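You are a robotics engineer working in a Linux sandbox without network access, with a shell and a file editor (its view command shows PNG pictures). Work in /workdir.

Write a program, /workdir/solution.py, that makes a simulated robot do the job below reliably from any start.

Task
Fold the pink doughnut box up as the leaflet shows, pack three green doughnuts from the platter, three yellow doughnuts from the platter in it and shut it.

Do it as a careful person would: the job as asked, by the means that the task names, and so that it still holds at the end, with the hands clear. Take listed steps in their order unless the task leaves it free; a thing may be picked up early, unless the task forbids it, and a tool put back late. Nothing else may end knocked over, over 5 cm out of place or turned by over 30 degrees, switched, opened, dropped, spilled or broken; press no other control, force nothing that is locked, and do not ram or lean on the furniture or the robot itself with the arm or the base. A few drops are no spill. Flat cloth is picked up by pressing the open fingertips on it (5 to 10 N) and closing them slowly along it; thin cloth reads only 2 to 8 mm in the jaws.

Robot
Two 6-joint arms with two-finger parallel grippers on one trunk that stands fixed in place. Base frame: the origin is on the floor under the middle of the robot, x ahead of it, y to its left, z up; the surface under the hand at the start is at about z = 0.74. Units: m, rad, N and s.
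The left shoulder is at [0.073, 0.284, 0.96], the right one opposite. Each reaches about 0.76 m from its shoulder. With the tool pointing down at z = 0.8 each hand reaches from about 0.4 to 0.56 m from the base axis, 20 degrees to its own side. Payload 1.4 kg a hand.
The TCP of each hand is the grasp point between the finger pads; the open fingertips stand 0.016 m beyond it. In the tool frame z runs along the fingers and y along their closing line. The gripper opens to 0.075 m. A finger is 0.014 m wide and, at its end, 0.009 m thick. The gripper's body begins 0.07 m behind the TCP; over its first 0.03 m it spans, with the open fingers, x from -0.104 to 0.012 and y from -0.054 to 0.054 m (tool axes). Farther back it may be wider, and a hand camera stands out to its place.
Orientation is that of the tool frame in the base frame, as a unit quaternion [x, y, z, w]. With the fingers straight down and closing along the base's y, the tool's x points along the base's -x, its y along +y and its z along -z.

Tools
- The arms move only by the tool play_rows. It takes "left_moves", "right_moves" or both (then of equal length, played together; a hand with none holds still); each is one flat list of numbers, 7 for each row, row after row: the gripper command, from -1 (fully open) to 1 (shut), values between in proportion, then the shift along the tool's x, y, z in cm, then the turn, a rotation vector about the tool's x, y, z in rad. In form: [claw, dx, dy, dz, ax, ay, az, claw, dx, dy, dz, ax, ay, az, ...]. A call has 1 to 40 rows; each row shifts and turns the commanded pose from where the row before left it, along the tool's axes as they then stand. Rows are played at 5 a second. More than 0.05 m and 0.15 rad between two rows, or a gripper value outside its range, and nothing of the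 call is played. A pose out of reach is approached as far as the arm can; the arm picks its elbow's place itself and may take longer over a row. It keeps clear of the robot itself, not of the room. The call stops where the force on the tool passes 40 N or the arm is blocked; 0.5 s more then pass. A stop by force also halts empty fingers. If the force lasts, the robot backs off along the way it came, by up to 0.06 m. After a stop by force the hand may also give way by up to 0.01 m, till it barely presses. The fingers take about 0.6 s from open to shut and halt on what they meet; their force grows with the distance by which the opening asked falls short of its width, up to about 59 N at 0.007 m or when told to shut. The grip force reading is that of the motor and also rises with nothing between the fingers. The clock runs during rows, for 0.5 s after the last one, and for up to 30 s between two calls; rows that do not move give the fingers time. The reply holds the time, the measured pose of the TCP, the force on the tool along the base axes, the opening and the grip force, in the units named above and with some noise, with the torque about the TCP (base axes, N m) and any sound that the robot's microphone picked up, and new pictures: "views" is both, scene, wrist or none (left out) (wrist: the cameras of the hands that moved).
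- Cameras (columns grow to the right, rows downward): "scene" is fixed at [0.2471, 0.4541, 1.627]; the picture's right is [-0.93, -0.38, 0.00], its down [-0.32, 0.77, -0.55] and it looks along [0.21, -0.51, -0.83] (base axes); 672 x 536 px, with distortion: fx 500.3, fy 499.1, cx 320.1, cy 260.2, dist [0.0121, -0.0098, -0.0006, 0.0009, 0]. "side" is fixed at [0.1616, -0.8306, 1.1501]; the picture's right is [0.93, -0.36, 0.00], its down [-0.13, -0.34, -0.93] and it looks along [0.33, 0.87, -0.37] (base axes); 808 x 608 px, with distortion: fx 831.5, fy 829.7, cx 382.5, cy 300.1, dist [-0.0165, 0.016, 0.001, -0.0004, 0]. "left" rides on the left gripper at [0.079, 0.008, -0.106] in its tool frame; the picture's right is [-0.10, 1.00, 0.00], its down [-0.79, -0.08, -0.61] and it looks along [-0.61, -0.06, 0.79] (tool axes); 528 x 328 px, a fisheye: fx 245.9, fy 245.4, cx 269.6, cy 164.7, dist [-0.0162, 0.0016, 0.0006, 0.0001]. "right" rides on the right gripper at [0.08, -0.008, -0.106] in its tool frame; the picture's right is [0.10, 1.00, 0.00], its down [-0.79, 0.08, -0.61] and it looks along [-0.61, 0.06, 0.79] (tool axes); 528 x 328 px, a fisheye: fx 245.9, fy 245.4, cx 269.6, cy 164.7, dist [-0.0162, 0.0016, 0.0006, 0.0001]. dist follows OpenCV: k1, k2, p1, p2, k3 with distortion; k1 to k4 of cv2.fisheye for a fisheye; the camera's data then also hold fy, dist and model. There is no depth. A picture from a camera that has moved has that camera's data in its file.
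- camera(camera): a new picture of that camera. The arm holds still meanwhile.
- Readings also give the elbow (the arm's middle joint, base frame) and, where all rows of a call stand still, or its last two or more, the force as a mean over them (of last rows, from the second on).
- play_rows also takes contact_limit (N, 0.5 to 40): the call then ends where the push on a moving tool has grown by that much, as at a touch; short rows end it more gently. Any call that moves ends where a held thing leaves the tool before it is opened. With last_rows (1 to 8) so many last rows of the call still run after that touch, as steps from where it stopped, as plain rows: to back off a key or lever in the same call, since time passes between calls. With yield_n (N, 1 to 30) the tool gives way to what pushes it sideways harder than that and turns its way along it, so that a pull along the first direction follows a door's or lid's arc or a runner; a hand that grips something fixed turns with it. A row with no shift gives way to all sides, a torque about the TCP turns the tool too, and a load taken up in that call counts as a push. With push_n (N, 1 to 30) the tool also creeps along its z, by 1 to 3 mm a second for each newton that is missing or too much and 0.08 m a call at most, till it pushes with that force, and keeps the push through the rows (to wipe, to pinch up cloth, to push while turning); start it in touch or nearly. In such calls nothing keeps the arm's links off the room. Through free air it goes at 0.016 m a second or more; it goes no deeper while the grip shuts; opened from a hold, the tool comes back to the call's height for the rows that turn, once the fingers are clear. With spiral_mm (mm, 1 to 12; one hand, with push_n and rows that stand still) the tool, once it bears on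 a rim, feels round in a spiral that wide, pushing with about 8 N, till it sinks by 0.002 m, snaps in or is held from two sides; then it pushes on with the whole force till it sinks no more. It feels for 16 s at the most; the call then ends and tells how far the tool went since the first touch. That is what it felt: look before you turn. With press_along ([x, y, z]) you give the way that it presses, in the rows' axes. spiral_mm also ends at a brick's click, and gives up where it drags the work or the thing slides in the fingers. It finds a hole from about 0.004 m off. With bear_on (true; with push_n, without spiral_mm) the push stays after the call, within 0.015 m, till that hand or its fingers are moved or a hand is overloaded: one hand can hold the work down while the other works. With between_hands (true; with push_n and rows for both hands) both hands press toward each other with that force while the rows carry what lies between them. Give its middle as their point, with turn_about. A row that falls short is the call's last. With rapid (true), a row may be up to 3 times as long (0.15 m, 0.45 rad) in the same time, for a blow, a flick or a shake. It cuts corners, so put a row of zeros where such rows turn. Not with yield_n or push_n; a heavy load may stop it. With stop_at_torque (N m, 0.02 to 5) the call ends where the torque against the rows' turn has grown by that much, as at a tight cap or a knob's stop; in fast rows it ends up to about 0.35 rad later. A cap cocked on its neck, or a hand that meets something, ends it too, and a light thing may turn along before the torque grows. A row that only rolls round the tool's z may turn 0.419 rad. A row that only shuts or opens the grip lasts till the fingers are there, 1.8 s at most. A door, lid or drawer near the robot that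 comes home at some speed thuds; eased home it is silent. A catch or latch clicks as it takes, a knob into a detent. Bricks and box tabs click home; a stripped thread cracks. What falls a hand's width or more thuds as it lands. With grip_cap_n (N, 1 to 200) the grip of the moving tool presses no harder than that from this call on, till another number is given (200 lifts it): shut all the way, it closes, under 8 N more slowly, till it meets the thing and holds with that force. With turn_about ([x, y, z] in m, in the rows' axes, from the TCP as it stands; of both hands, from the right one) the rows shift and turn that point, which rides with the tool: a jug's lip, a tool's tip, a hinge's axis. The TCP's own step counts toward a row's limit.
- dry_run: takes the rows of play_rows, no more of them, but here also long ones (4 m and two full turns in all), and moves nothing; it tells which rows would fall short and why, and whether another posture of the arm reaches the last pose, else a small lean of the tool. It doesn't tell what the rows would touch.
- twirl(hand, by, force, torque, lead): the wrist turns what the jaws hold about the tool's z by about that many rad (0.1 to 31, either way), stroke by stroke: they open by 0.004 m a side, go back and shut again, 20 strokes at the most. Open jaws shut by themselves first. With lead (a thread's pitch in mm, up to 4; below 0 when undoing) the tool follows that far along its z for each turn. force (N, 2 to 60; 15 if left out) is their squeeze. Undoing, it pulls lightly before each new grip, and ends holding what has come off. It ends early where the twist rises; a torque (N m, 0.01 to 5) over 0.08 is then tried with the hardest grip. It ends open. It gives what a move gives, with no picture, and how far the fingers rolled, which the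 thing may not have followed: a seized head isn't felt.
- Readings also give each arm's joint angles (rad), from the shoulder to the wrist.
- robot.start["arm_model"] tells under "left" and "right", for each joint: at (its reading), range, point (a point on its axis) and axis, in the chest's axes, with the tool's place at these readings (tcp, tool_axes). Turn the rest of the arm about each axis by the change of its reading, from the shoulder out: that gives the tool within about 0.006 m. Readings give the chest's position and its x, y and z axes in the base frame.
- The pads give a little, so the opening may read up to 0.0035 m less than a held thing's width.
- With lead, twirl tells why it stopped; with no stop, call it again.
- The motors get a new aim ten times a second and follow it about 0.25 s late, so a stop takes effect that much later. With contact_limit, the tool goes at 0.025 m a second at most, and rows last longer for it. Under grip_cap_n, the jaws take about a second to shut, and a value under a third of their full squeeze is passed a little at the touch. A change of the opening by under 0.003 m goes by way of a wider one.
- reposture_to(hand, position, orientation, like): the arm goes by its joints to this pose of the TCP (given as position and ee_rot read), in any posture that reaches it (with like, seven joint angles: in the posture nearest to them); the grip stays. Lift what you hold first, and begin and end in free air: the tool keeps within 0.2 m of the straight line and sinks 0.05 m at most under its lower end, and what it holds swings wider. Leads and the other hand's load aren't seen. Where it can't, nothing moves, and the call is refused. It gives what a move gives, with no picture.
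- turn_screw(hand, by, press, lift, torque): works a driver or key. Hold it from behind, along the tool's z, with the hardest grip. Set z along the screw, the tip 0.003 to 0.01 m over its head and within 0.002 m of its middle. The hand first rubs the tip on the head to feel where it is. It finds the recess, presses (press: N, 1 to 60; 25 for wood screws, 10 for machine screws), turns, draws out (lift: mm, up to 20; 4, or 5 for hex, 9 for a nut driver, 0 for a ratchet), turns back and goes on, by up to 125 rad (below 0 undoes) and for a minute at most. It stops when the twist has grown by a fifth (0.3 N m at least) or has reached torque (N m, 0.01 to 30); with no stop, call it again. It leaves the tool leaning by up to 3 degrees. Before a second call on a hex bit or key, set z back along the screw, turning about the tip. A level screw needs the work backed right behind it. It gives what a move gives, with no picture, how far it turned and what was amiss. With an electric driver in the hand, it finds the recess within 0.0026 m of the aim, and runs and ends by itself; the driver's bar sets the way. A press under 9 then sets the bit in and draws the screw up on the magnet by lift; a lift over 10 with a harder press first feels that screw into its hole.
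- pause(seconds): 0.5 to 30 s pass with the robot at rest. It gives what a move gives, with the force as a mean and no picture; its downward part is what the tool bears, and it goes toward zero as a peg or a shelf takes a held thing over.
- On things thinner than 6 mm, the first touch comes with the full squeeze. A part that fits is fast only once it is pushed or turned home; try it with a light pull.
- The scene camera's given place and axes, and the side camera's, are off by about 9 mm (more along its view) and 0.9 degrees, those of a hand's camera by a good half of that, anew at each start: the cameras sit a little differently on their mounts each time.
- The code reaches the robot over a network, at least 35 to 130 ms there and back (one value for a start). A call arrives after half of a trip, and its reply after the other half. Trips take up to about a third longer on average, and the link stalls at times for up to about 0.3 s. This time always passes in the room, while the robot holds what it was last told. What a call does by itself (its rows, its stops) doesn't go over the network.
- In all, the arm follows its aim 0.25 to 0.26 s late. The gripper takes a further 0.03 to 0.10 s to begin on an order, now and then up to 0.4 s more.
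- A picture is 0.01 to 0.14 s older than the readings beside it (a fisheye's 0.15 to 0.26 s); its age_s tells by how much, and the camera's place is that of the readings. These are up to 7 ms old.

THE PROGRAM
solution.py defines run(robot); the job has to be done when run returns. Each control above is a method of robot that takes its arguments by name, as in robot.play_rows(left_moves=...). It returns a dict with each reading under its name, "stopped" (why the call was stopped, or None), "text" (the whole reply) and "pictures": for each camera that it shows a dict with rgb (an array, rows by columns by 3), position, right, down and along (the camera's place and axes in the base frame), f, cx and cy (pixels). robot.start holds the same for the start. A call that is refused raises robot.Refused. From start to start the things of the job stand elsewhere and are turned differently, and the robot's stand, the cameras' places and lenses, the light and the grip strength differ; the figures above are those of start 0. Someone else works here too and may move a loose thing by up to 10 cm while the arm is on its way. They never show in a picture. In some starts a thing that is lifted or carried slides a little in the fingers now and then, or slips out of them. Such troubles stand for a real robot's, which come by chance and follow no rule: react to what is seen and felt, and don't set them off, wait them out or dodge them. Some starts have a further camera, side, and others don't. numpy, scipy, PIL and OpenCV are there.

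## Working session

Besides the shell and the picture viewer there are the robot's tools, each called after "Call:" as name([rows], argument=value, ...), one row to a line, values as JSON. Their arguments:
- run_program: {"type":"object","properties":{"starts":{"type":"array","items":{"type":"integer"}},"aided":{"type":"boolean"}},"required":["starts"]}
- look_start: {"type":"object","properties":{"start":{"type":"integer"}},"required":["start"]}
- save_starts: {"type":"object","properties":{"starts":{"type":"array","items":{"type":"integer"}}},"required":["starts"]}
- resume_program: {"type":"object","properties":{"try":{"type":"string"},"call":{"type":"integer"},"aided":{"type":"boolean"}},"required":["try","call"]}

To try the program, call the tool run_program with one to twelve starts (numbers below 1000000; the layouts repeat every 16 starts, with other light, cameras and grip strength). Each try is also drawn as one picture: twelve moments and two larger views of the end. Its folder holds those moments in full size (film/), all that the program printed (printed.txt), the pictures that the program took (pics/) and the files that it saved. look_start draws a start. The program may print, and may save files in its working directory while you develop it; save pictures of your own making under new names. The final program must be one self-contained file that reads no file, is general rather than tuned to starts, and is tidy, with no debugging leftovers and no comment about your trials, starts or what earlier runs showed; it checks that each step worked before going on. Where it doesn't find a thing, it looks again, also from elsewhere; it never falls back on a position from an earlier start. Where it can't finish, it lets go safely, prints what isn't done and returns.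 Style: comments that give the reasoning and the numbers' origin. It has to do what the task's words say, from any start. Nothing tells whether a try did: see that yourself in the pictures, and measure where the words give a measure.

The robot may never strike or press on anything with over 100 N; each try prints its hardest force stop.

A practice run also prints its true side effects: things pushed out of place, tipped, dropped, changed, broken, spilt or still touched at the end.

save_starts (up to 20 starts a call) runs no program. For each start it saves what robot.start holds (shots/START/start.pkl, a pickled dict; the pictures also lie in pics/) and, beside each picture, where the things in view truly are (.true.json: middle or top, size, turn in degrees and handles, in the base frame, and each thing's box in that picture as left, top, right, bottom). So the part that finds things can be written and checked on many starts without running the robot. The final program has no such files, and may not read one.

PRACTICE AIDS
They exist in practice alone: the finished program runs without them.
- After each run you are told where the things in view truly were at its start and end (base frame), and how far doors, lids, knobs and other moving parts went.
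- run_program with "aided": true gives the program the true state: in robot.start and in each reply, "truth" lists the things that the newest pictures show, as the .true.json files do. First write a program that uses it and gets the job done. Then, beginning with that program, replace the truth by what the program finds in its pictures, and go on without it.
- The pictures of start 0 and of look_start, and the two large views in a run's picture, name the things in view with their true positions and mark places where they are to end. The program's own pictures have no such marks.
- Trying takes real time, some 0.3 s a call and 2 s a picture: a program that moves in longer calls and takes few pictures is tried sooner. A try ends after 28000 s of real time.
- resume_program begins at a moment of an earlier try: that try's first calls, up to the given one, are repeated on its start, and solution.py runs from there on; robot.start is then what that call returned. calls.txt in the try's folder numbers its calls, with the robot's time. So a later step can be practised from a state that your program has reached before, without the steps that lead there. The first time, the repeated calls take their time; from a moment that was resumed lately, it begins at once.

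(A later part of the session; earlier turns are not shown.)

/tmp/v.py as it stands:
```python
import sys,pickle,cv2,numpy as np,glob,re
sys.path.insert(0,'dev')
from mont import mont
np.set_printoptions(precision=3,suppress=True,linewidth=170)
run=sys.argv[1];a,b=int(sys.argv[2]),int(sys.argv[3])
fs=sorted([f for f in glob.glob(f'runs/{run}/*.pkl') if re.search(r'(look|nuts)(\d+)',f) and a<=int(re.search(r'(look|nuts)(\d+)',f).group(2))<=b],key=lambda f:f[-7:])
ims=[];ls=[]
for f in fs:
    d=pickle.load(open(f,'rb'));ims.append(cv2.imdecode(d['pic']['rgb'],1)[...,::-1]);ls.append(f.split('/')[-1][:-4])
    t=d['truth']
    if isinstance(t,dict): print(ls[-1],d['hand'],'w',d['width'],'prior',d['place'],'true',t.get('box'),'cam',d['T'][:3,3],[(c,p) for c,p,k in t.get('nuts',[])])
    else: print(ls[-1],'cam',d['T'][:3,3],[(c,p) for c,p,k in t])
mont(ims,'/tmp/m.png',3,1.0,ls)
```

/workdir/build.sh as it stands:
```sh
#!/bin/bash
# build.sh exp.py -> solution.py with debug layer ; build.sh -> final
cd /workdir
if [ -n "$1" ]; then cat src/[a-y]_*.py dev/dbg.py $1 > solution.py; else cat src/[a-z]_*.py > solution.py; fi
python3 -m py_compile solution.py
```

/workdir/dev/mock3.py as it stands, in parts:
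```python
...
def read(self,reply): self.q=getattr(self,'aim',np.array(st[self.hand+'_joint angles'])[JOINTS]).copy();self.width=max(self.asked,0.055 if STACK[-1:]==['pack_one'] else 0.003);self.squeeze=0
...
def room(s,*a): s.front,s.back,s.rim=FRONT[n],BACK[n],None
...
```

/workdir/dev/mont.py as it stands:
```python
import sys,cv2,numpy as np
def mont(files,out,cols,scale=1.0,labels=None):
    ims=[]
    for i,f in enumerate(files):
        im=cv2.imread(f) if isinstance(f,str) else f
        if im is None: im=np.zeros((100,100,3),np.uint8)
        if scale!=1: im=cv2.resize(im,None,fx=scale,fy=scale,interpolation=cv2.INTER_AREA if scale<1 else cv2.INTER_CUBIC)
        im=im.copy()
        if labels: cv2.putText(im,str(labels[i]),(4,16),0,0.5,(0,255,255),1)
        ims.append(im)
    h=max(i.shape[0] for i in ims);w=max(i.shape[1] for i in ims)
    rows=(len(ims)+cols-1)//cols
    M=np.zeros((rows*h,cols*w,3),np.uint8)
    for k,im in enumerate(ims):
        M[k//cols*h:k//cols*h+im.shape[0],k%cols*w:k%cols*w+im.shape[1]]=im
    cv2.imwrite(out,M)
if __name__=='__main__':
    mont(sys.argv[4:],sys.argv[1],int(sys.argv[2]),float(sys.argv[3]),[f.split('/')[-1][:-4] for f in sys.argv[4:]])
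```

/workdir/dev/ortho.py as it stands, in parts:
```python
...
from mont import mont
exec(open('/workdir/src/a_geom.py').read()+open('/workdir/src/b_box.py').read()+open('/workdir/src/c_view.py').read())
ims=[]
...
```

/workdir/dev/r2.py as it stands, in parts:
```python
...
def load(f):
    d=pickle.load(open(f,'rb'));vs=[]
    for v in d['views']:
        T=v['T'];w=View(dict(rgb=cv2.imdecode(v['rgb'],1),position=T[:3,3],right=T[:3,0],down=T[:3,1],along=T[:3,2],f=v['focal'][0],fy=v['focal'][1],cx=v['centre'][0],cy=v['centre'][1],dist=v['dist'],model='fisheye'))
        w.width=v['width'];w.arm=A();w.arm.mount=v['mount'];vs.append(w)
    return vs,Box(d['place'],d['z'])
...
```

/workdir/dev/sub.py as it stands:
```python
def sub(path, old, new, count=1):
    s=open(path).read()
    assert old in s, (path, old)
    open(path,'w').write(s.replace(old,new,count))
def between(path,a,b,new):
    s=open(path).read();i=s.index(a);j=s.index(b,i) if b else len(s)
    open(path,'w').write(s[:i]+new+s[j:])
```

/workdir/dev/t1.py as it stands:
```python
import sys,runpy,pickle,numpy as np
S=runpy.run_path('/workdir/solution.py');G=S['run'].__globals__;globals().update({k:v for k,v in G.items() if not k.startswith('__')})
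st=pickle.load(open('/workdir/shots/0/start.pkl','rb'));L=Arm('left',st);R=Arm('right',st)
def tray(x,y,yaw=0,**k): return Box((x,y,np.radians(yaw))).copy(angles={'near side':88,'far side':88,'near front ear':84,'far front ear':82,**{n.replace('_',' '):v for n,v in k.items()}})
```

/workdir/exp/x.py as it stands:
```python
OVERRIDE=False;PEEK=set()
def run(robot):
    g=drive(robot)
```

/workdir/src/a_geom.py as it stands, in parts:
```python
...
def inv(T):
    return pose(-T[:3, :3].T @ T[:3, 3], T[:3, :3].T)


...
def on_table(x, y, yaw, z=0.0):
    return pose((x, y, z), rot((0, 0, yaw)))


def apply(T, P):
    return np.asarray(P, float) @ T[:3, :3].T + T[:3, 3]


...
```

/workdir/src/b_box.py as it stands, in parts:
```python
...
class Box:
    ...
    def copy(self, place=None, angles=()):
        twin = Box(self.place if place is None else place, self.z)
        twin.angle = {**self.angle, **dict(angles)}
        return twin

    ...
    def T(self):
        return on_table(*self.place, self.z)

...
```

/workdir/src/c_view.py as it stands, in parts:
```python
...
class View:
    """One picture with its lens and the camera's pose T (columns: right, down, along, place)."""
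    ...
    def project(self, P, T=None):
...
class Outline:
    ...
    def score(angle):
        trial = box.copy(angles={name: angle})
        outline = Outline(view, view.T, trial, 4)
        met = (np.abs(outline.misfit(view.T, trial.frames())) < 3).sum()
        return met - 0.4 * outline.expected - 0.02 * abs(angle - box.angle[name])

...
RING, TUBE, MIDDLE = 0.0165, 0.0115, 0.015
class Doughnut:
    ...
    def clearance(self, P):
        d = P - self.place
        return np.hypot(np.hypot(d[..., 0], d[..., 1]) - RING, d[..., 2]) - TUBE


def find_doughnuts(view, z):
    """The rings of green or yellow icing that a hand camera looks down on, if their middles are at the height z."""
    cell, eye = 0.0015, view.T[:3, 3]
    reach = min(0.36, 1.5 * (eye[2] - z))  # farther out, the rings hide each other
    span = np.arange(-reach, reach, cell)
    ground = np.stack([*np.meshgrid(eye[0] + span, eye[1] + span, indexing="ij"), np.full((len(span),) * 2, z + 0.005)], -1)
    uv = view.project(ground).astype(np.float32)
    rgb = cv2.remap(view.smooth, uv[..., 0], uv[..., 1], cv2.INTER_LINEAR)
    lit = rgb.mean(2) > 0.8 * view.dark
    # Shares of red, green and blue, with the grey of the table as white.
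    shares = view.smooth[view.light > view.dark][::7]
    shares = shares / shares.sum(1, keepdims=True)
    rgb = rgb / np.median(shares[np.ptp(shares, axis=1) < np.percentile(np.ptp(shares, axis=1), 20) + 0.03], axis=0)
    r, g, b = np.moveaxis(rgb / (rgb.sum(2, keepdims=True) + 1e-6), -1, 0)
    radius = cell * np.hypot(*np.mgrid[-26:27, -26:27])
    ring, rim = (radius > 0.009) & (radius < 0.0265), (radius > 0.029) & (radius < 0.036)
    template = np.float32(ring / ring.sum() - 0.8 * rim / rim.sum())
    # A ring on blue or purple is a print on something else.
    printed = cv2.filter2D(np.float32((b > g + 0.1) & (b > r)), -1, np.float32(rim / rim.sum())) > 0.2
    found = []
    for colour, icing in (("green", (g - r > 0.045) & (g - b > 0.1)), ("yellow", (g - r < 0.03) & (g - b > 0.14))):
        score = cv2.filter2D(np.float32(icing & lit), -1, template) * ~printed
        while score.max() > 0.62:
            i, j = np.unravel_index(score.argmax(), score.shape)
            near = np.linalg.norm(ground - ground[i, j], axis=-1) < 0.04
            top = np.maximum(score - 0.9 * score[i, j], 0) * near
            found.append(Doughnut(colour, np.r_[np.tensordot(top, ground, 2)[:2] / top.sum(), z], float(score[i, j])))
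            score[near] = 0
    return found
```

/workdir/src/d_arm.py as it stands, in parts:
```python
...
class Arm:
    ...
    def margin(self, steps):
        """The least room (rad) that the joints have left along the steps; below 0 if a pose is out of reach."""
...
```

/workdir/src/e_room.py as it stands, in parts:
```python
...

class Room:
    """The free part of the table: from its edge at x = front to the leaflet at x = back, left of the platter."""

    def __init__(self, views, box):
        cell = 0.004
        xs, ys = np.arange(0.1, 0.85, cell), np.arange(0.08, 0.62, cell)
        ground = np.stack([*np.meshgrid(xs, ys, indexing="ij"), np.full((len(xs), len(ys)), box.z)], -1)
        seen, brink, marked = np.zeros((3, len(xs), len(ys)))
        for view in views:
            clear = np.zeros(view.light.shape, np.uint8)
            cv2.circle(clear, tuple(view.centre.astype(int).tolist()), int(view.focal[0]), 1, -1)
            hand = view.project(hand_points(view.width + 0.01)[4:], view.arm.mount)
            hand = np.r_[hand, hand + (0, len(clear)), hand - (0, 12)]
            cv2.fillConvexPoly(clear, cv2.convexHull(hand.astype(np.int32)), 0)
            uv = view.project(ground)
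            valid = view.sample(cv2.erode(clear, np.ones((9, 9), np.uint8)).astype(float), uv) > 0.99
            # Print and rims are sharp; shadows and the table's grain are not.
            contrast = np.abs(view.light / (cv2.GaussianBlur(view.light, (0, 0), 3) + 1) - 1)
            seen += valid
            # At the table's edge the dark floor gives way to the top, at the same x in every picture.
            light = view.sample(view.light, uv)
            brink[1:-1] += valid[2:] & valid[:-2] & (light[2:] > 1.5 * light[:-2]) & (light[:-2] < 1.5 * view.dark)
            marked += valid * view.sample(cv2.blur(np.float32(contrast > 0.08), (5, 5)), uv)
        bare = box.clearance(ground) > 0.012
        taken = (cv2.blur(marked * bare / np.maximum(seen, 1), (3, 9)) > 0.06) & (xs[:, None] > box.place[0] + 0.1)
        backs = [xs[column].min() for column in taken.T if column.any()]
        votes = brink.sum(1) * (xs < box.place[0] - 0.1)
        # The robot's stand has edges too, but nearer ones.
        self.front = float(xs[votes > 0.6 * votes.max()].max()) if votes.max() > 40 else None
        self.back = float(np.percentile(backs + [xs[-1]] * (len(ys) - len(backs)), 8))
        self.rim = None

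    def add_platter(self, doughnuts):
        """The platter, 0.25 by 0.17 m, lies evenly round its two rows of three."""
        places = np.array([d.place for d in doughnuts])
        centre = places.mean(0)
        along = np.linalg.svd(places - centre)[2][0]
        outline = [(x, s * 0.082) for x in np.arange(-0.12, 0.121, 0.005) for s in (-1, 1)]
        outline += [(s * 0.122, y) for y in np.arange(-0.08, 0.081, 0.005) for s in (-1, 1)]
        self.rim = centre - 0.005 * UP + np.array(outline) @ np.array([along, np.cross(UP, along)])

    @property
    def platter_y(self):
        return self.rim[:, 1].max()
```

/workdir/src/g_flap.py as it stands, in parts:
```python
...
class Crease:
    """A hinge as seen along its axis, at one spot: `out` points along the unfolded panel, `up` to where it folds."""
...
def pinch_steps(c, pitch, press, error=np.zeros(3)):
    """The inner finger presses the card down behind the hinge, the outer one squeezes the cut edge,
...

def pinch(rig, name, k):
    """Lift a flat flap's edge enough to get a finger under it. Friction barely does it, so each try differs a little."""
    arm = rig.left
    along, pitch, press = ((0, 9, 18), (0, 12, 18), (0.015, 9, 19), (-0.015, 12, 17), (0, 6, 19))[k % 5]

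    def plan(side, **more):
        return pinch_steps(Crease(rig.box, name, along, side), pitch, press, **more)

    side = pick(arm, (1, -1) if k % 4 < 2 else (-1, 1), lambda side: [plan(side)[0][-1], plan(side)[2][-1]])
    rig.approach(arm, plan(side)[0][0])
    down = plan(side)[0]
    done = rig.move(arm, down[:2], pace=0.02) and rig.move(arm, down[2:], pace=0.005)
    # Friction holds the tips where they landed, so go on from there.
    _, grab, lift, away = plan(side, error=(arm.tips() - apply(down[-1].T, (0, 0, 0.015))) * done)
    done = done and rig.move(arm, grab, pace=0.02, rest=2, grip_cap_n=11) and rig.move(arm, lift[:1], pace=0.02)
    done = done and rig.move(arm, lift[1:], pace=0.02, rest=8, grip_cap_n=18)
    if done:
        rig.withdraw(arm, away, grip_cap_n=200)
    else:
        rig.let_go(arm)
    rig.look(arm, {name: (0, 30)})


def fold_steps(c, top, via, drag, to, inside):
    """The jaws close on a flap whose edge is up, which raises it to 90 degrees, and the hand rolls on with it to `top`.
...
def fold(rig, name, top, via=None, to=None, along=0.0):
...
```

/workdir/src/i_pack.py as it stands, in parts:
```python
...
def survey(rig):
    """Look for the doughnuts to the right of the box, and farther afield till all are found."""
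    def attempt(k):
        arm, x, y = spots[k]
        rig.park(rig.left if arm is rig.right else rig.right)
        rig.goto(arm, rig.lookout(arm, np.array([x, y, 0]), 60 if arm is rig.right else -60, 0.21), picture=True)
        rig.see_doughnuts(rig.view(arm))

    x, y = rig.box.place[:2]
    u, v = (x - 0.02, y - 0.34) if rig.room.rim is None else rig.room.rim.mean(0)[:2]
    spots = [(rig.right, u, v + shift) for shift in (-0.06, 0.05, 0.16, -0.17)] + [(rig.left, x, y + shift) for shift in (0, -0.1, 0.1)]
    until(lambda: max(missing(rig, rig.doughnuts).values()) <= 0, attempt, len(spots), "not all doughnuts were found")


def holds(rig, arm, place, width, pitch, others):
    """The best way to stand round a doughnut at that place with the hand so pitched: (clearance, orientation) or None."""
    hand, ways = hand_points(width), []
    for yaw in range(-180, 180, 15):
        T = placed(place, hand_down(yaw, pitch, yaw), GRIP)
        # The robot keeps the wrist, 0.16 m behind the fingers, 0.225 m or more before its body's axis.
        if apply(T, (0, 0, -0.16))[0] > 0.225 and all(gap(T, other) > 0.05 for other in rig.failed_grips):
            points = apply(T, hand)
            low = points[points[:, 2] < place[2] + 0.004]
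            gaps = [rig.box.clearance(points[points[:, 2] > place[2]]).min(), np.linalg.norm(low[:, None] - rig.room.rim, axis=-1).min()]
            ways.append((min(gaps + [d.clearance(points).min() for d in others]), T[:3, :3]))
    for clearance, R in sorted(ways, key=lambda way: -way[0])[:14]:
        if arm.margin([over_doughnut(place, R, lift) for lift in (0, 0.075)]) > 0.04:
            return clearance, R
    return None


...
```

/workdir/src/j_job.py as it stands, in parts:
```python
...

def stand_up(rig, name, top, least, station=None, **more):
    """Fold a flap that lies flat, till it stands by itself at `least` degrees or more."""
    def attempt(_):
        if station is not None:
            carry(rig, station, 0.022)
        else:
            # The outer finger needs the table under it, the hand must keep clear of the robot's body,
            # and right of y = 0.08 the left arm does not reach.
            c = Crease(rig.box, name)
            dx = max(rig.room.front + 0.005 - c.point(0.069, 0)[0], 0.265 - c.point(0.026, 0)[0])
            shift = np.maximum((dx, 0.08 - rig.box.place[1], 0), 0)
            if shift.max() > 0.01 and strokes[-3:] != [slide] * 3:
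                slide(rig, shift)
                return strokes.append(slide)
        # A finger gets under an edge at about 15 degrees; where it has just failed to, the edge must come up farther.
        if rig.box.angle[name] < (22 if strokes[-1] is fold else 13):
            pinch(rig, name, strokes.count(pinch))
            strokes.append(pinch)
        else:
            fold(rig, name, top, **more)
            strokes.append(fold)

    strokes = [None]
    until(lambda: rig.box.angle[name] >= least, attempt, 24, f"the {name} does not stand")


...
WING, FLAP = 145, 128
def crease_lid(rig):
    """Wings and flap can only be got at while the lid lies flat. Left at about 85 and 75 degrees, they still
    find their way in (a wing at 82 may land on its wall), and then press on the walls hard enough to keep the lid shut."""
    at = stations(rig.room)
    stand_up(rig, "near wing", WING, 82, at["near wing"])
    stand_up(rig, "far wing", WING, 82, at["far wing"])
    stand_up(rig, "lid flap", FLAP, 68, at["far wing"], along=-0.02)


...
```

```bash
cd /workdir; cat src/a_geom.py; cat dev/mock3.py | head -70; cat > /tmp/s.py <<'E'
import sys;sys.path.insert(0,'dev')
exec(open('dev/t1.py').read())
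for yaw in (0,2,-2):
  b=tray(0.38,0.25,yaw,near_wing=86,far_wing=86)
  for along in (0,-0.025,0.025,-0.04):
    print(yaw,along,'pinch',[round(L.margin([pinch_steps(Crease(b,'lid flap',along,s),12,18)[0][-1],pinch_steps(Crease(b,'lid flap',along,s),12,18)[2][-1]]),2) for s in(1,-1)],end=' fold ')
    b2=b.copy(angles={'lid flap':17})
    def plan(s): return fold_steps(Crease(b2,'lid flap',along,s),128,np.eye(4),0,np.eye(4),0.08)
    print([round(L.margin(plan(s)[0][2:3]+plan(s)[1][::-3][::-1]),2) for s in(1,-1)])
b=tray(0.38,0.25,0,near_wing=86,far_wing=80,lid_flap=76)
for along in (0,0.02,-0.02):
  def plan(s): return fold_steps(Crease(b,'far wing',along,s),145,np.eye(4),0,np.eye(4),0.08)
  print('refold',along,[round(L.margin(plan(s)[0][2:3]+plan(s)[1][::-3][::-1]),2) for s in(1,-1)],[plan(s)[1][-1].T[:3,0].round(2) for s in (1,-1)])
E
python3 /tmp/s.py
```

```text
import re

import cv2
import numpy as np
from scipy.ndimage import map_coordinates
from scipy.spatial.transform import Rotation

TABLE = 0.74  # height of the table top, as given; refined when the arms are calibrated
UP = np.array([0.0, 0.0, 1.0])


class Failed(Exception):
    """A step could not be done; the text says which."""


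    """Things are not as a stroke was planned for, so it has to be planned anew."""


def until(done, attempt, tries, what):
    """Call attempt(number of the try) till done() holds."""
    for k in range(tries):
        if done():
            return
        try:
            attempt(k)
        except Again:
            pass
    if not done():
        raise Failed(what)


# ----------------------------------------------------------------------------- geometry

def sin(degrees):
    return np.sin(np.radians(degrees))


def cos(degrees):
    return np.cos(np.radians(degrees))


def rot(v):
    return cv2.Rodrigues(np.asarray(v, float))[0]


def rotvec(R):
    return cv2.Rodrigues(np.ascontiguousarray(R))[0].ravel()


def pose(p=(0, 0, 0), R=np.eye(3)):
    T = np.eye(4)
    T[:3, :3], T[:3, 3] = R, p
    return T


def inv(T):
    return pose(-T[:3, :3].T @ T[:3, 3], T[:3, :3].T)


def nudge(x):
    """Pose from a shift and a rotation vector."""
    return pose(x[:3], rot(x[3:6]))


def on_table(x, y, yaw, z=0.0):
    return pose((x, y, z), rot((0, 0, yaw)))


def apply(T, P):
    return np.asarray(P, float) @ T[:3, :3].T + T[:3, 3]


def unit(v):
    return v / (np.linalg.norm(v, axis=-1, keepdims=True) + 1e-12)


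def turn_about(point, axis, angle):
    R = rot(np.asarray(axis) * angle)
    return pose(point - R @ point, R)


def blend(A, B, t):
    R = A[:3, :3] @ rot(t * rotvec(A[:3, :3].T @ B[:3, :3]))
    return pose(A[:3, 3] + t * (B[:3, 3] - A[:3, 3]), R)


def gap(A, B):
    """How far apart two poses are; a radian counts as the 0.1 m by which it moves the hand's body."""
    return np.linalg.norm(A[:3, 3] - B[:3, 3]) + 0.1 * np.linalg.norm(rotvec(A[:3, :3].T @ B[:3, :3]))


def hand_down(yaw=0.0, lean=0.0, towards=0.0):
    """Fingers down, turned by yaw, then pointing `lean` off the vertical to the heading `towards` (degrees).
    At yaw 0 the hand camera looks along +x and the jaws close along y."""
    yaw, lean, towards = np.radians([yaw, lean, towards])
    return rot(lean * np.array([np.sin(towards), -np.cos(towards), 0])) @ rot((0, 0, yaw)) @ np.diag([-1.0, 1, -1])


def placed(p, R, point=(0, 0, 0.015)):
    """Tool pose that puts `point` of the tool (by default the fingertips' middle) at p."""
    return pose(np.asarray(p, float) - R @ np.asarray(point, float), R)


def jacobian(f, x, step=1e-5):
    r = f(x)
    return r, np.array([(f(x + step * e) - r) / step for e in np.eye(len(x))]).T


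"""offline run against a stand-in robot: catches python errors, checks reach"""
import sys,os,runpy,pickle,json,numpy as np
S=runpy.run_path('/workdir/solution.py');G=S['run'].__globals__;globals().update({k:v for k,v in G.items() if not k.startswith('__')})
n=int(sys.argv[1]);st=pickle.load(open(f'/workdir/shots/{n}/start.pkl','rb'))
things=sum([json.load(open(f'/workdir/shots/{n}/pics/000_{c}.true.json'))['things'] for c in('right','left','scene')],[]);T=truth(dict(truth=things))
class Mock:
    class Refused(Exception): pass
    def __init__(s): s.start=st;s.r=dict(st,text='')
    def play_rows(s,**k):
        for h in('left','right'):
            for r in np.reshape(k.get(h+'_moves',[]),(-1,7)):
                if np.linalg.norm(r[1:4])>5 or np.linalg.norm(r[4:])>0.15 or abs(r[0])>1: print('MOCK bad row',r)
        s.r['clock']+=0.5+0.2*len(k.get('left_moves') or k['right_moves'])/7
        if STACK[-1:]==['seat']: return dict(s.r,text='heard: click, click')
        return dict(s.r)
    def pause(s,**k): return dict(s.r)
def read(self,reply): self.q=getattr(self,'aim',np.array(st[self.hand+'_joint angles'])[JOINTS]).copy();self.width=max(self.asked,0.055 if STACK[-1:]==['pack_one'] else 0.003);self.squeeze=0
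Arm.read=read
def look(g,arm,ranges=(),drift=0,instead=None):
    for k in ranges:
        if g.box.angle[k]<5: g.box.angle[k]=18
    return True
Rig.look=look
def calibrate(g): g.box=Box(T['box']);g.goto(g.left,Step(placed((0.27,0.3,0.94),hand_down(0)),OPEN));return [1]
Rig.calibrate=calibrate;Rig.view=lambda g,a:a
def room(s,*a): s.front,s.back,s.rim=FRONT[n],BACK[n],None
Room.__init__=room
def see(g,arm):
    if not g.doughnuts: g.doughnuts=[Doughnut({'g':'green','y':'yellow'}[c],np.array(p),1) for c,p in {(c,tuple(p)) for c,p,_ in T['nuts']}];g.all=list(g.doughnuts)
    for d in g.all:
        if d not in g.doughnuts: d.place=apply(arm.pose(),GRIP);d.place[2]=0.755;g.doughnuts.append(d);say('    put',arm.hand,mm(apply(inv(g.box.T),d.place)),'axes',mm(arm.pose()[:3,2]),mm(arm.pose()[:3,0]))
Rig.see_doughnuts=see
_solve=Arm.solve;_along=Arm.rows_along
def along(a,steps,pace):
    r=_along(a,steps,pace);e=gap(a.pose(a.aim),steps[-1].T)
    if e>0.003: say(f'    MISS {STACK} {e*1e3:.0f}')
    return r
Arm.rows_along=along
os.makedirs(f'/tmp/mock_start{n}',exist_ok=True);os.chdir(f'/tmp/mock_start{n}');open('log.txt','w')
S['run'](Mock())
0 0 pinch [0.25, np.float64(-0.06)] fold [0.25, np.float64(-0.08)]
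0 -0.025 pinch [0.25, np.float64(-0.05)] fold [0.25, np.float64(-0.08)]
0 0.025 pinch [0.25, np.float64(-0.07)] fold [0.25, np.float64(-0.09)]
0 -0.04 pinch [0.25, np.float64(-0.04)] fold [0.25, np.float64(-0.07)]
2 0 pinch [0.25, np.float64(-0.06)] fold [0.25, np.float64(-0.09)]
2 -0.025 pinch [0.25, np.float64(-0.05)] fold [0.25, np.float64(-0.08)]
2 0.025 pinch [0.25, np.float64(-0.07)] fold [0.25, np.float64(-0.09)]
2 -0.04 pinch [0.25, np.float64(-0.05)] fold [0.25, np.float64(-0.08)]
-2 0 pinch [0.25, np.float64(-0.05)] fold [0.25, np.float64(-0.08)]
-2 -0.025 pinch [0.25, np.float64(-0.05)] fold [0.25, np.float64(-0.07)]
-2 0.025 pinch [0.25, np.float64(-0.06)] fold [0.25, np.float64(-0.09)]
-2 -0.04 pinch [0.25, np.float64(-0.04)] fold [0.25, np.float64(-0.07)]
refold 0 [np.float64(0.17), 0.25] [array([0., 1., 0.]), array([ 0., -1.,  0.])]
refold 0.02 [np.float64(0.22), 0.25] [array([0., 1., 0.]), array([ 0., -1.,  0.])]
refold -0.02 [np.float64(0.12), 0.25] [array([0., 1., 0.]), array([ 0., -1.,  0.])]
```

```bash
cd /workdir; grep -hE "^  [0-9]+ (pack_one|lift_back|raise_back|carry).* (nw|fw)=" runs/08[5-7]_*/log.txt runs/090*/log.txt | grep -v "fw=[0-3]" | head; python3 - <<'E'
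import sys;sys.path.insert(0,'dev')
from sub import *
between('src/e_room.py','    def add_platter','XXXX','') if False else None
s=open('src/e_room.py').read()
i=s.index('    def add_platter')
s=s[:i]+'''    def add_platter(self, doughnuts):
        """The platter lies evenly round its two rows of three."""
        places = np.array([d.place[:2] for d in doughnuts])
        along = np.linalg.svd(places - places.mean(0))[2][0]
        self.platter = on_table(*places.mean(0), np.arctan2(along[1], along[0]))

    def inside_rim(self, P):
        """How far points lie inside the platter's rim; below 0 outside it."""
        return (RIM - np.abs(apply(inv(self.platter), P)[..., :2])).min(-1)

    @property
    def platter_y(self):
        """How far the platter reaches towards the box."""
        return self.platter[1, 3] + np.abs(self.platter[1, :2]) @ RIM
'''
s=s.replace('self.rim = None','self.platter = None').replace('''class Room:''','''RIM = np.array([0.122, 0.082])  # half the platter's length and width, measured on pictures


class Room:''')
open('src/e_room.py','w').write(s)
sub('src/i_pack.py','if rig.room.rim is None else rig.room.rim.mean(0)[:2]','if rig.room.platter is None else rig.room.platter[:2, 3]')
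sub('src/i_pack.py','''            low = points[points[:, 2] < place[2] + 0.004]
            gaps = [rig.box.clearance(points[points[:, 2] > place[2]]).min(), np.linalg.norm(low[:, None] - rig.room.rim, axis=-1).min()]
''','''            # A finger on the other side of the rim would grip the platter too.
            rim = rig.room.inside_rim(points[points[:, 2] < place[2] + 0.004]) * np.sign(rig.room.inside_rim(place))
            gaps = [rig.box.clearance(points[points[:, 2] > place[2]]).min(), rim.min()]
''')
sub('src/g_flap.py','def pinch(rig, name, k):','def pinch(rig, name, k, along=0.0):')
sub('src/g_flap.py','along, pitch, press = ((0, 9, 18)','shift, pitch, press = ((0, 9, 18)')
sub('src/g_flap.py','return pinch_steps(Crease(rig.box, name, along, side), pitch','return pinch_steps(Crease(rig.box, name, along + shift, side), pitch')
sub('src/j_job.py','def stand_up(rig, name, top, least, station=None, **more):\n    """Fold a flap that lies flat, till it stands by itself at `least` degrees or more."""','def stand_up(rig, name, top, least, station=None, along=0.0, **more):\n    """Fold a flap that lies flat, taking it `along` from its middle, till it stands by itself at `least` degrees or more."""')
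sub('src/j_job.py','pinch(rig, name, strokes.count(pinch))','pinch(rig, name, strokes.count(pinch), along)')
sub('src/j_job.py','fold(rig, name, top, **more)','fold(rig, name, top, along=along, **more)')
sub('src/j_job.py','''    stand_up(rig, "lid flap", FLAP, 68, at["far wing"], along=-0.02)''','''    # Off the middle, or the gripper's body would bend the far wing out again.
    stand_up(rig, "lid flap", FLAP, 68, at["far wing"], along=-0.035)''')
sub('dev/mock3.py','s.front,s.back,s.rim=','s.front,s.back,s.platter=')
E
grep -n "rim" src/*.py | grep -v c_view; ./build.sh exp/x.py; for n in 0 8 1; do python3 dev/mock3.py $n; grep -E "MISS|FAILED|put" /tmp/mock_start$n/log.txt | cut -c1-150; done
```

```text
src/e_room.py:24:            # Print and rims are sharp; shadows and the table's grain are not.
src/e_room.py:46:    def inside_rim(self, P):
src/e_room.py:47:        """How far points lie inside the platter's rim; below 0 outside it."""
src/i_pack.py:47:            # A finger on the other side of the rim would grip the platter too.
src/i_pack.py:48:            rim = rig.room.inside_rim(points[points[:, 2] < place[2] + 0.004]) * np.sign(rig.room.inside_rim(place))
src/i_pack.py:49:            gaps = [rig.box.clearance(points[points[:, 2] > place[2]]).min(), rim.min()]
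ALL DONE
    put right [64,34,15] axes [433,250,-866] [-750,-433,-500]
    put right [-66,34,15] axes [150,-87,-985] [-853,492,-174]
    put right [64,-30,15] axes [242,242,-940] [-664,-664,-342]
    put right [-66,-30,15] axes [0,0,-1000] [-707,-707,0]
    put right [0,34,15] axes [296,171,-940] [-814,-470,-342]
    put right [0,-30,15] axes [354,-354,-866] [-612,612,-500]
ALL DONE
    MISS ['raise_back'] 8
    put left [64,34,15] axes [433,250,-866] [-750,-433,-500]
    put right [-66,34,15] axes [433,250,-866] [-750,-433,-500]
    put right [64,-30,15] axes [129,483,-866] [-224,-837,-500]
    put right [-66,-30,15] axes [242,242,-940] [-664,-664,-342]
    put left [0,34,15] axes [0,0,-1000] [-1000,0,0]
    put right [0,-30,15] axes [242,242,-940] [-664,-664,-342]
ALL DONE
    put left [64,34,15] axes [433,250,-866] [-750,-433,-500]
    put right [-66,34,15] axes [330,89,-940] [-908,-243,-342]
    put right [64,-30,15] axes [129,483,-866] [-224,-837,-500]
    put right [-66,-30,15] axes [242,-242,-940] [-664,664,-342]
    put right [0,34,15] axes [483,129,-866] [-837,-224,-500]
    put right [0,-30,15] axes [-171,296,-940] [470,-814,-342]
```

```bash
cd /workdir; python3 - <<'E'
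import pickle,glob,numpy as np
for run in sorted(glob.glob('runs/08[5-9]_*')+glob.glob('runs/09*')):
    for k in (0,8):
        try: st=pickle.load(open(f'{run}/state{k}.pkl','rb'))
        except: continue
        if len(st['nuts'])!=6: print(run,k,[(d['colour'][0],d['place'][:2].round(3).tolist(),round(d['match'],2)) for d in st['nuts']])
E
grep -l " [7-9] in" runs/08[5-9]*/log.txt runs/09*/log.txt; python3 /tmp/v.py 090_start192 0 16 >/dev/null; ls runs/090_start192/nuts*; grep nuts runs/090_start192/log.txt | head -3
```

```text
runs/086_start143 0 [('g', [0.514, -0.228], 0.96), ('g', [0.459, -0.133], 0.95), ('g', [0.419, -0.284], 0.93), ('y', [0.494, -0.303], 1.0), ('y', [0.533, -0.155], 0.99), ('y', [0.439, -0.209], 0.98), ('y', [0.806, -0.503], 0.75)]
runs/086_start143 8 [('g', [0.317, 0.185], 0.97), ('g', [0.376, 0.125], 0.9), ('g', [0.303, 0.126], 0.84), ('y', [0.443, 0.124], 0.94), ('y', [0.381, 0.186], 0.9), ('y', [0.442, 0.188], 0.82), ('y', [0.806, -0.503], 0.75)]
runs/087_start163 0 [('g', [0.365, -0.219], 0.97), ('g', [0.438, -0.301], 0.97), ('g', [0.447, -0.147], 0.95), ('y', [0.361, -0.296], 1.0), ('y', [0.369, -0.144], 0.98), ('y', [0.441, -0.225], 0.97), ('y', [0.607, -0.544], 0.64)]
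runs/090_start192 0 [('g', [0.482, -0.358], 0.96), ('g', [0.579, -0.307], 0.95), ('g', [0.431, -0.26], 0.91), ('y', [0.554, -0.381], 1.0), ('y', [0.504, -0.285], 0.97), ('y', [0.408, -0.335], 0.95), ('y', [0.788, -0.588], 0.63)]
runs/090_start192 8 [('g', [0.34, 0.064], 0.92), ('g', [0.482, 0.129], 0.91), ('g', [0.415, 0.129], 0.85), ('y', [0.412, 0.074], 0.95), ('y', [0.475, 0.071], 0.83), ('y', [0.351, 0.128], 0.8), ('y', [0.788, -0.588], 0.63)]
runs/085_start118/log.txt
runs/086_start128/log.txt
runs/086_start143/log.txt
runs/087_start163/log.txt
runs/090_start168/log.txt
runs/090_start192/log.txt
runs/090_start208/log.txt
runs/090_start192/nuts015.pkl
runs/090_start192/nuts258.pkl
runs/090_start192/nuts267.pkl
runs/090_start192/nuts268.pkl
runs/090_start192/nuts277.pkl
runs/090_start192/nuts278.pkl
runs/090_start192/nuts287.pkl
runs/090_start192/nuts288.pkl
runs/090_start192/nuts297.pkl
runs/090_start192/nuts298.pkl
runs/090_start192/nuts307.pkl
runs/090_start192/nuts308.pkl
runs/090_start192/nuts317.pkl
    nuts 15 7 in true
    nuts 258 7 in true
    nuts 267 7 in g[66,39] true g[67,33,14]
```

```bash
cd /workdir; cat > /tmp/v3.py <<'E'
import sys,pickle,cv2,numpy as np,glob,re,os
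sys.path.insert(0,'dev')
from mont import mont
exec(''.join(open(f).read() for f in sorted(glob.glob('src/[a-y]_*.py'))))
ims=[];ls=[];real=[]
for f in sorted(glob.glob('runs/08[5-9]_*/nuts*.pkl')+glob.glob('runs/09*/nuts*.pkl')):
    d=pickle.load(open(f,'rb'));rgb=cv2.imdecode(d['pic']['rgb'],1)
    v=View(dict(d['pic'],rgb=rgb));v.T=d['T'];im=rgb[...,::-1].copy();bad=False
    for n in find_doughnuts(v,d['z']+MIDDLE):
        e=min([np.linalg.norm((n.place-p)[:2]) for c,p,k in d['truth'] if c==n.colour[0]]+[9])
        r=np.linalg.norm((n.place-v.T[:3,3])[:2])/(v.T[2,3]-n.place[2])
        if e>0.03:
            print(f[5:],n.colour,n.place[:2].round(3),round(n.match,2),'slant',round(r,2),'e',round(e,3));cv2.circle(im,tuple(int(x) for x in v.project(n.place)),25,(0,0,255),2);bad=True
        else: real.append((n.match,r,e))
    if bad: ims.append(im);ls.append(f[5:])
real=np.array(real);print(len(real),np.percentile(real[:,0],[0,1,5,50]),np.percentile(real[:,1],[50,90,99,100]),np.percentile(real[:,2],[50,90,99,100]))
mont(ims[:9],'/tmp/m.png',3,1.0,ls[:9])
E
time python3 /tmp/v3.py
```

```text
085_start118/nuts281.pkl green [ 0.361 -0.104] 0.73 slant 0.52 e 0.037
085_start118/nuts281.pkl yellow [ 0.29  -0.111] 0.88 slant 0.82 e 0.031
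085_start118/nuts281.pkl yellow [ 0.429 -0.096] 0.69 slant 0.56 e 0.047
086_start135/nuts218.pkl green [ 0.498 -0.064] 0.82 slant 0.87 e 0.032
086_start135/nuts218.pkl yellow [ 0.486 -0.142] 0.77 slant 1.35 e 0.034
086_start135/nuts229.pkl yellow [ 0.473 -0.138] 0.99 slant 0.88 e 0.031
086_start135/nuts248.pkl green [0.433 0.192] 0.75 slant 1.4 e 0.031
086_start135/nuts248.pkl yellow [0.432 0.13 ] 0.94 slant 0.95 e 0.032
086_start135/nuts258.pkl yellow [0.43 0.13] 0.93 slant 1.29 e 0.031
086_start135/nuts268.pkl green [0.434 0.195] 0.8 slant 1.37 e 0.032
086_start135/nuts268.pkl yellow [0.431 0.131] 0.82 slant 1.3 e 0.031
086_start135/nuts279.pkl green [0.431 0.193] 0.95 slant 1.31 e 0.031
086_start143/nuts015.pkl yellow [ 0.806 -0.503] 0.75 slant 1.25 e 0.374
087_start163/nuts015.pkl yellow [ 0.607 -0.544] 0.64 slant 1.14 e 0.344
087_start175/nuts258.pkl green [ 0.475 -0.117] 0.92 slant 0.54 e 0.036
087_start175/nuts258.pkl yellow [ 0.454 -0.196] 0.96 slant 0.12 e 0.032
090_start167/nuts204.pkl yellow [ 0.473 -0.136] 0.97 slant 0.84 e 0.033
090_start167/nuts214.pkl green [0.427 0.207] 0.64 slant 0.98 e 0.038
090_start167/nuts224.pkl green [0.431 0.196] 0.81 slant 1.37 e 0.032
090_start167/nuts224.pkl yellow [0.436 0.132] 0.94 slant 0.96 e 0.03
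090_start167/nuts234.pkl yellow [0.434 0.133] 0.93 slant 1.14 e 0.03
090_start192/nuts015.pkl yellow [ 0.788 -0.588] 0.63 slant 1.23 e 0.32
1538 [0.62021399 0.63310188 0.6966742  0.92028761] [0.87720629 1.36826726 1.58307224 2.01183788] [0.01010088 0.01949997 0.02710645 0.02984376]
real	2m43.393s
user	2m32.700s
sys	0m7.409s
```

View /tmp/m.png

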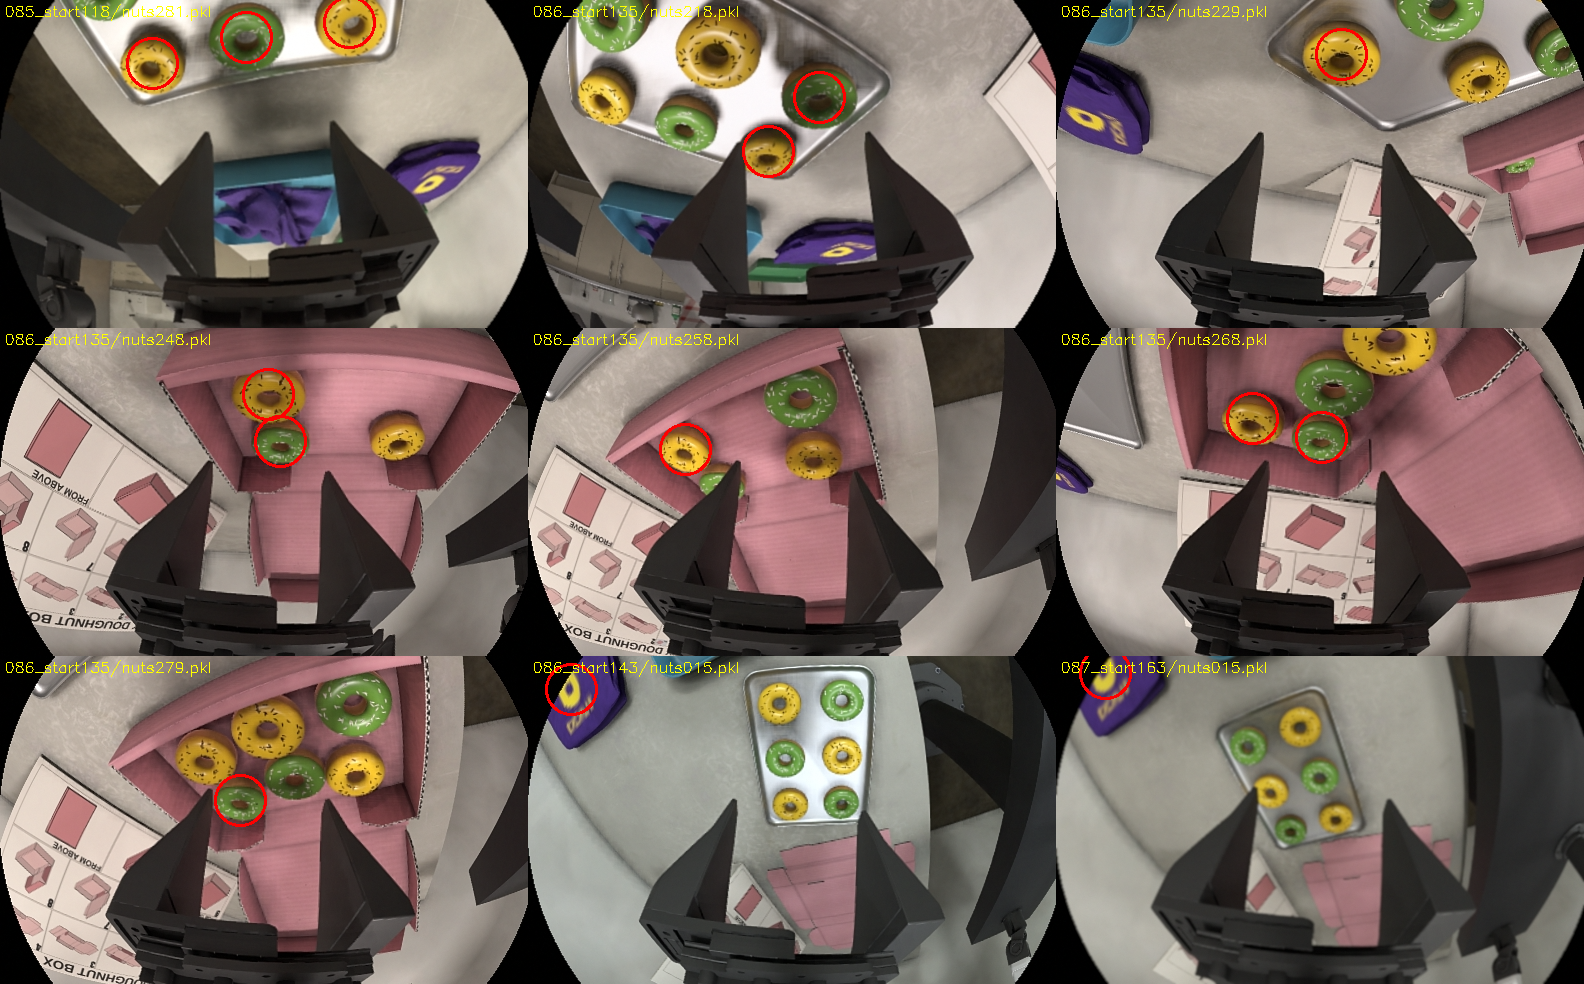

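```bash
cd /workdir; cat > /tmp/v4.py <<'E'
import sys,pickle,cv2,numpy as np,glob,re,os
src=''.join(open(f).read() for f in sorted(glob.glob('src/[a-y]_*.py')))
src=src.replace("            score[near] = 0\n","            score[near] = 0\n            found[-1].p=[round(float(cv2.filter2D(np.float32(m), -1, np.float32(k / k.sum()))[i,j]),2) for m,k in (((b > g + 0.1) & (b > r),rim),((b > g + 0.1) & (b > r),radius<0.039),((b > g + 0.1) & (r > g),radius<0.039))]\n")
exec(src)
real=[]
for f in sorted(glob.glob('runs/08[3-9]_*/nuts01*.pkl')+glob.glob('runs/09*/nuts01*.pkl')+glob.glob('runs/090_start1[67]*/nuts2*.pkl')):
    d=pickle.load(open(f,'rb'));rgb=cv2.imdecode(d['pic']['rgb'],1)
    v=View(dict(d['pic'],rgb=rgb));v.T=d['T']
    for n in find_doughnuts(v,d['z']+MIDDLE):
        e=min([np.linalg.norm((n.place-p)[:2]) for c,p,k in d['truth'] if c==n.colour[0]]+[9])
        if e>0.06: print(f[5:],n.colour,n.place[:2].round(3),round(n.match,2),n.p)
        else: real.append(n.p)
print(len(real),np.max(real,0))
E
time python3 /tmp/v4.py
```

```text
086_start143/nuts015.pkl yellow [ 0.806 -0.503] 0.75 [0.17, 0.2, 0.2]
087_start163/nuts015.pkl yellow [ 0.607 -0.544] 0.64 [0.19, 0.22, 0.22]
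090_start192/nuts015.pkl yellow [ 0.788 -0.588] 0.63 [0.14, 0.18, 0.18]
534 [0.1  0.07 0.05]
real	2m51.499s
user	2m46.207s
sys	0m5.618s
```

```bash
cd /workdir; python3 - <<'E'
import sys;sys.path.insert(0,'dev')
from sub import *
sub('src/c_view.py','''    printed = cv2.filter2D(np.float32((b > g + 0.1) & (b > r)), -1, np.float32(rim / rim.sum())) > 0.2''','''    disc = np.float32(radius < 0.039)
    printed = cv2.filter2D(np.float32((b > g + 0.1) & (b > r)), -1, disc / disc.sum()) > 0.12''')
E
./build.sh exp/x.py; cat exp/x.py
```

```text
OVERRIDE=False;PEEK=set()
def run(robot):
    g=drive(robot)
```

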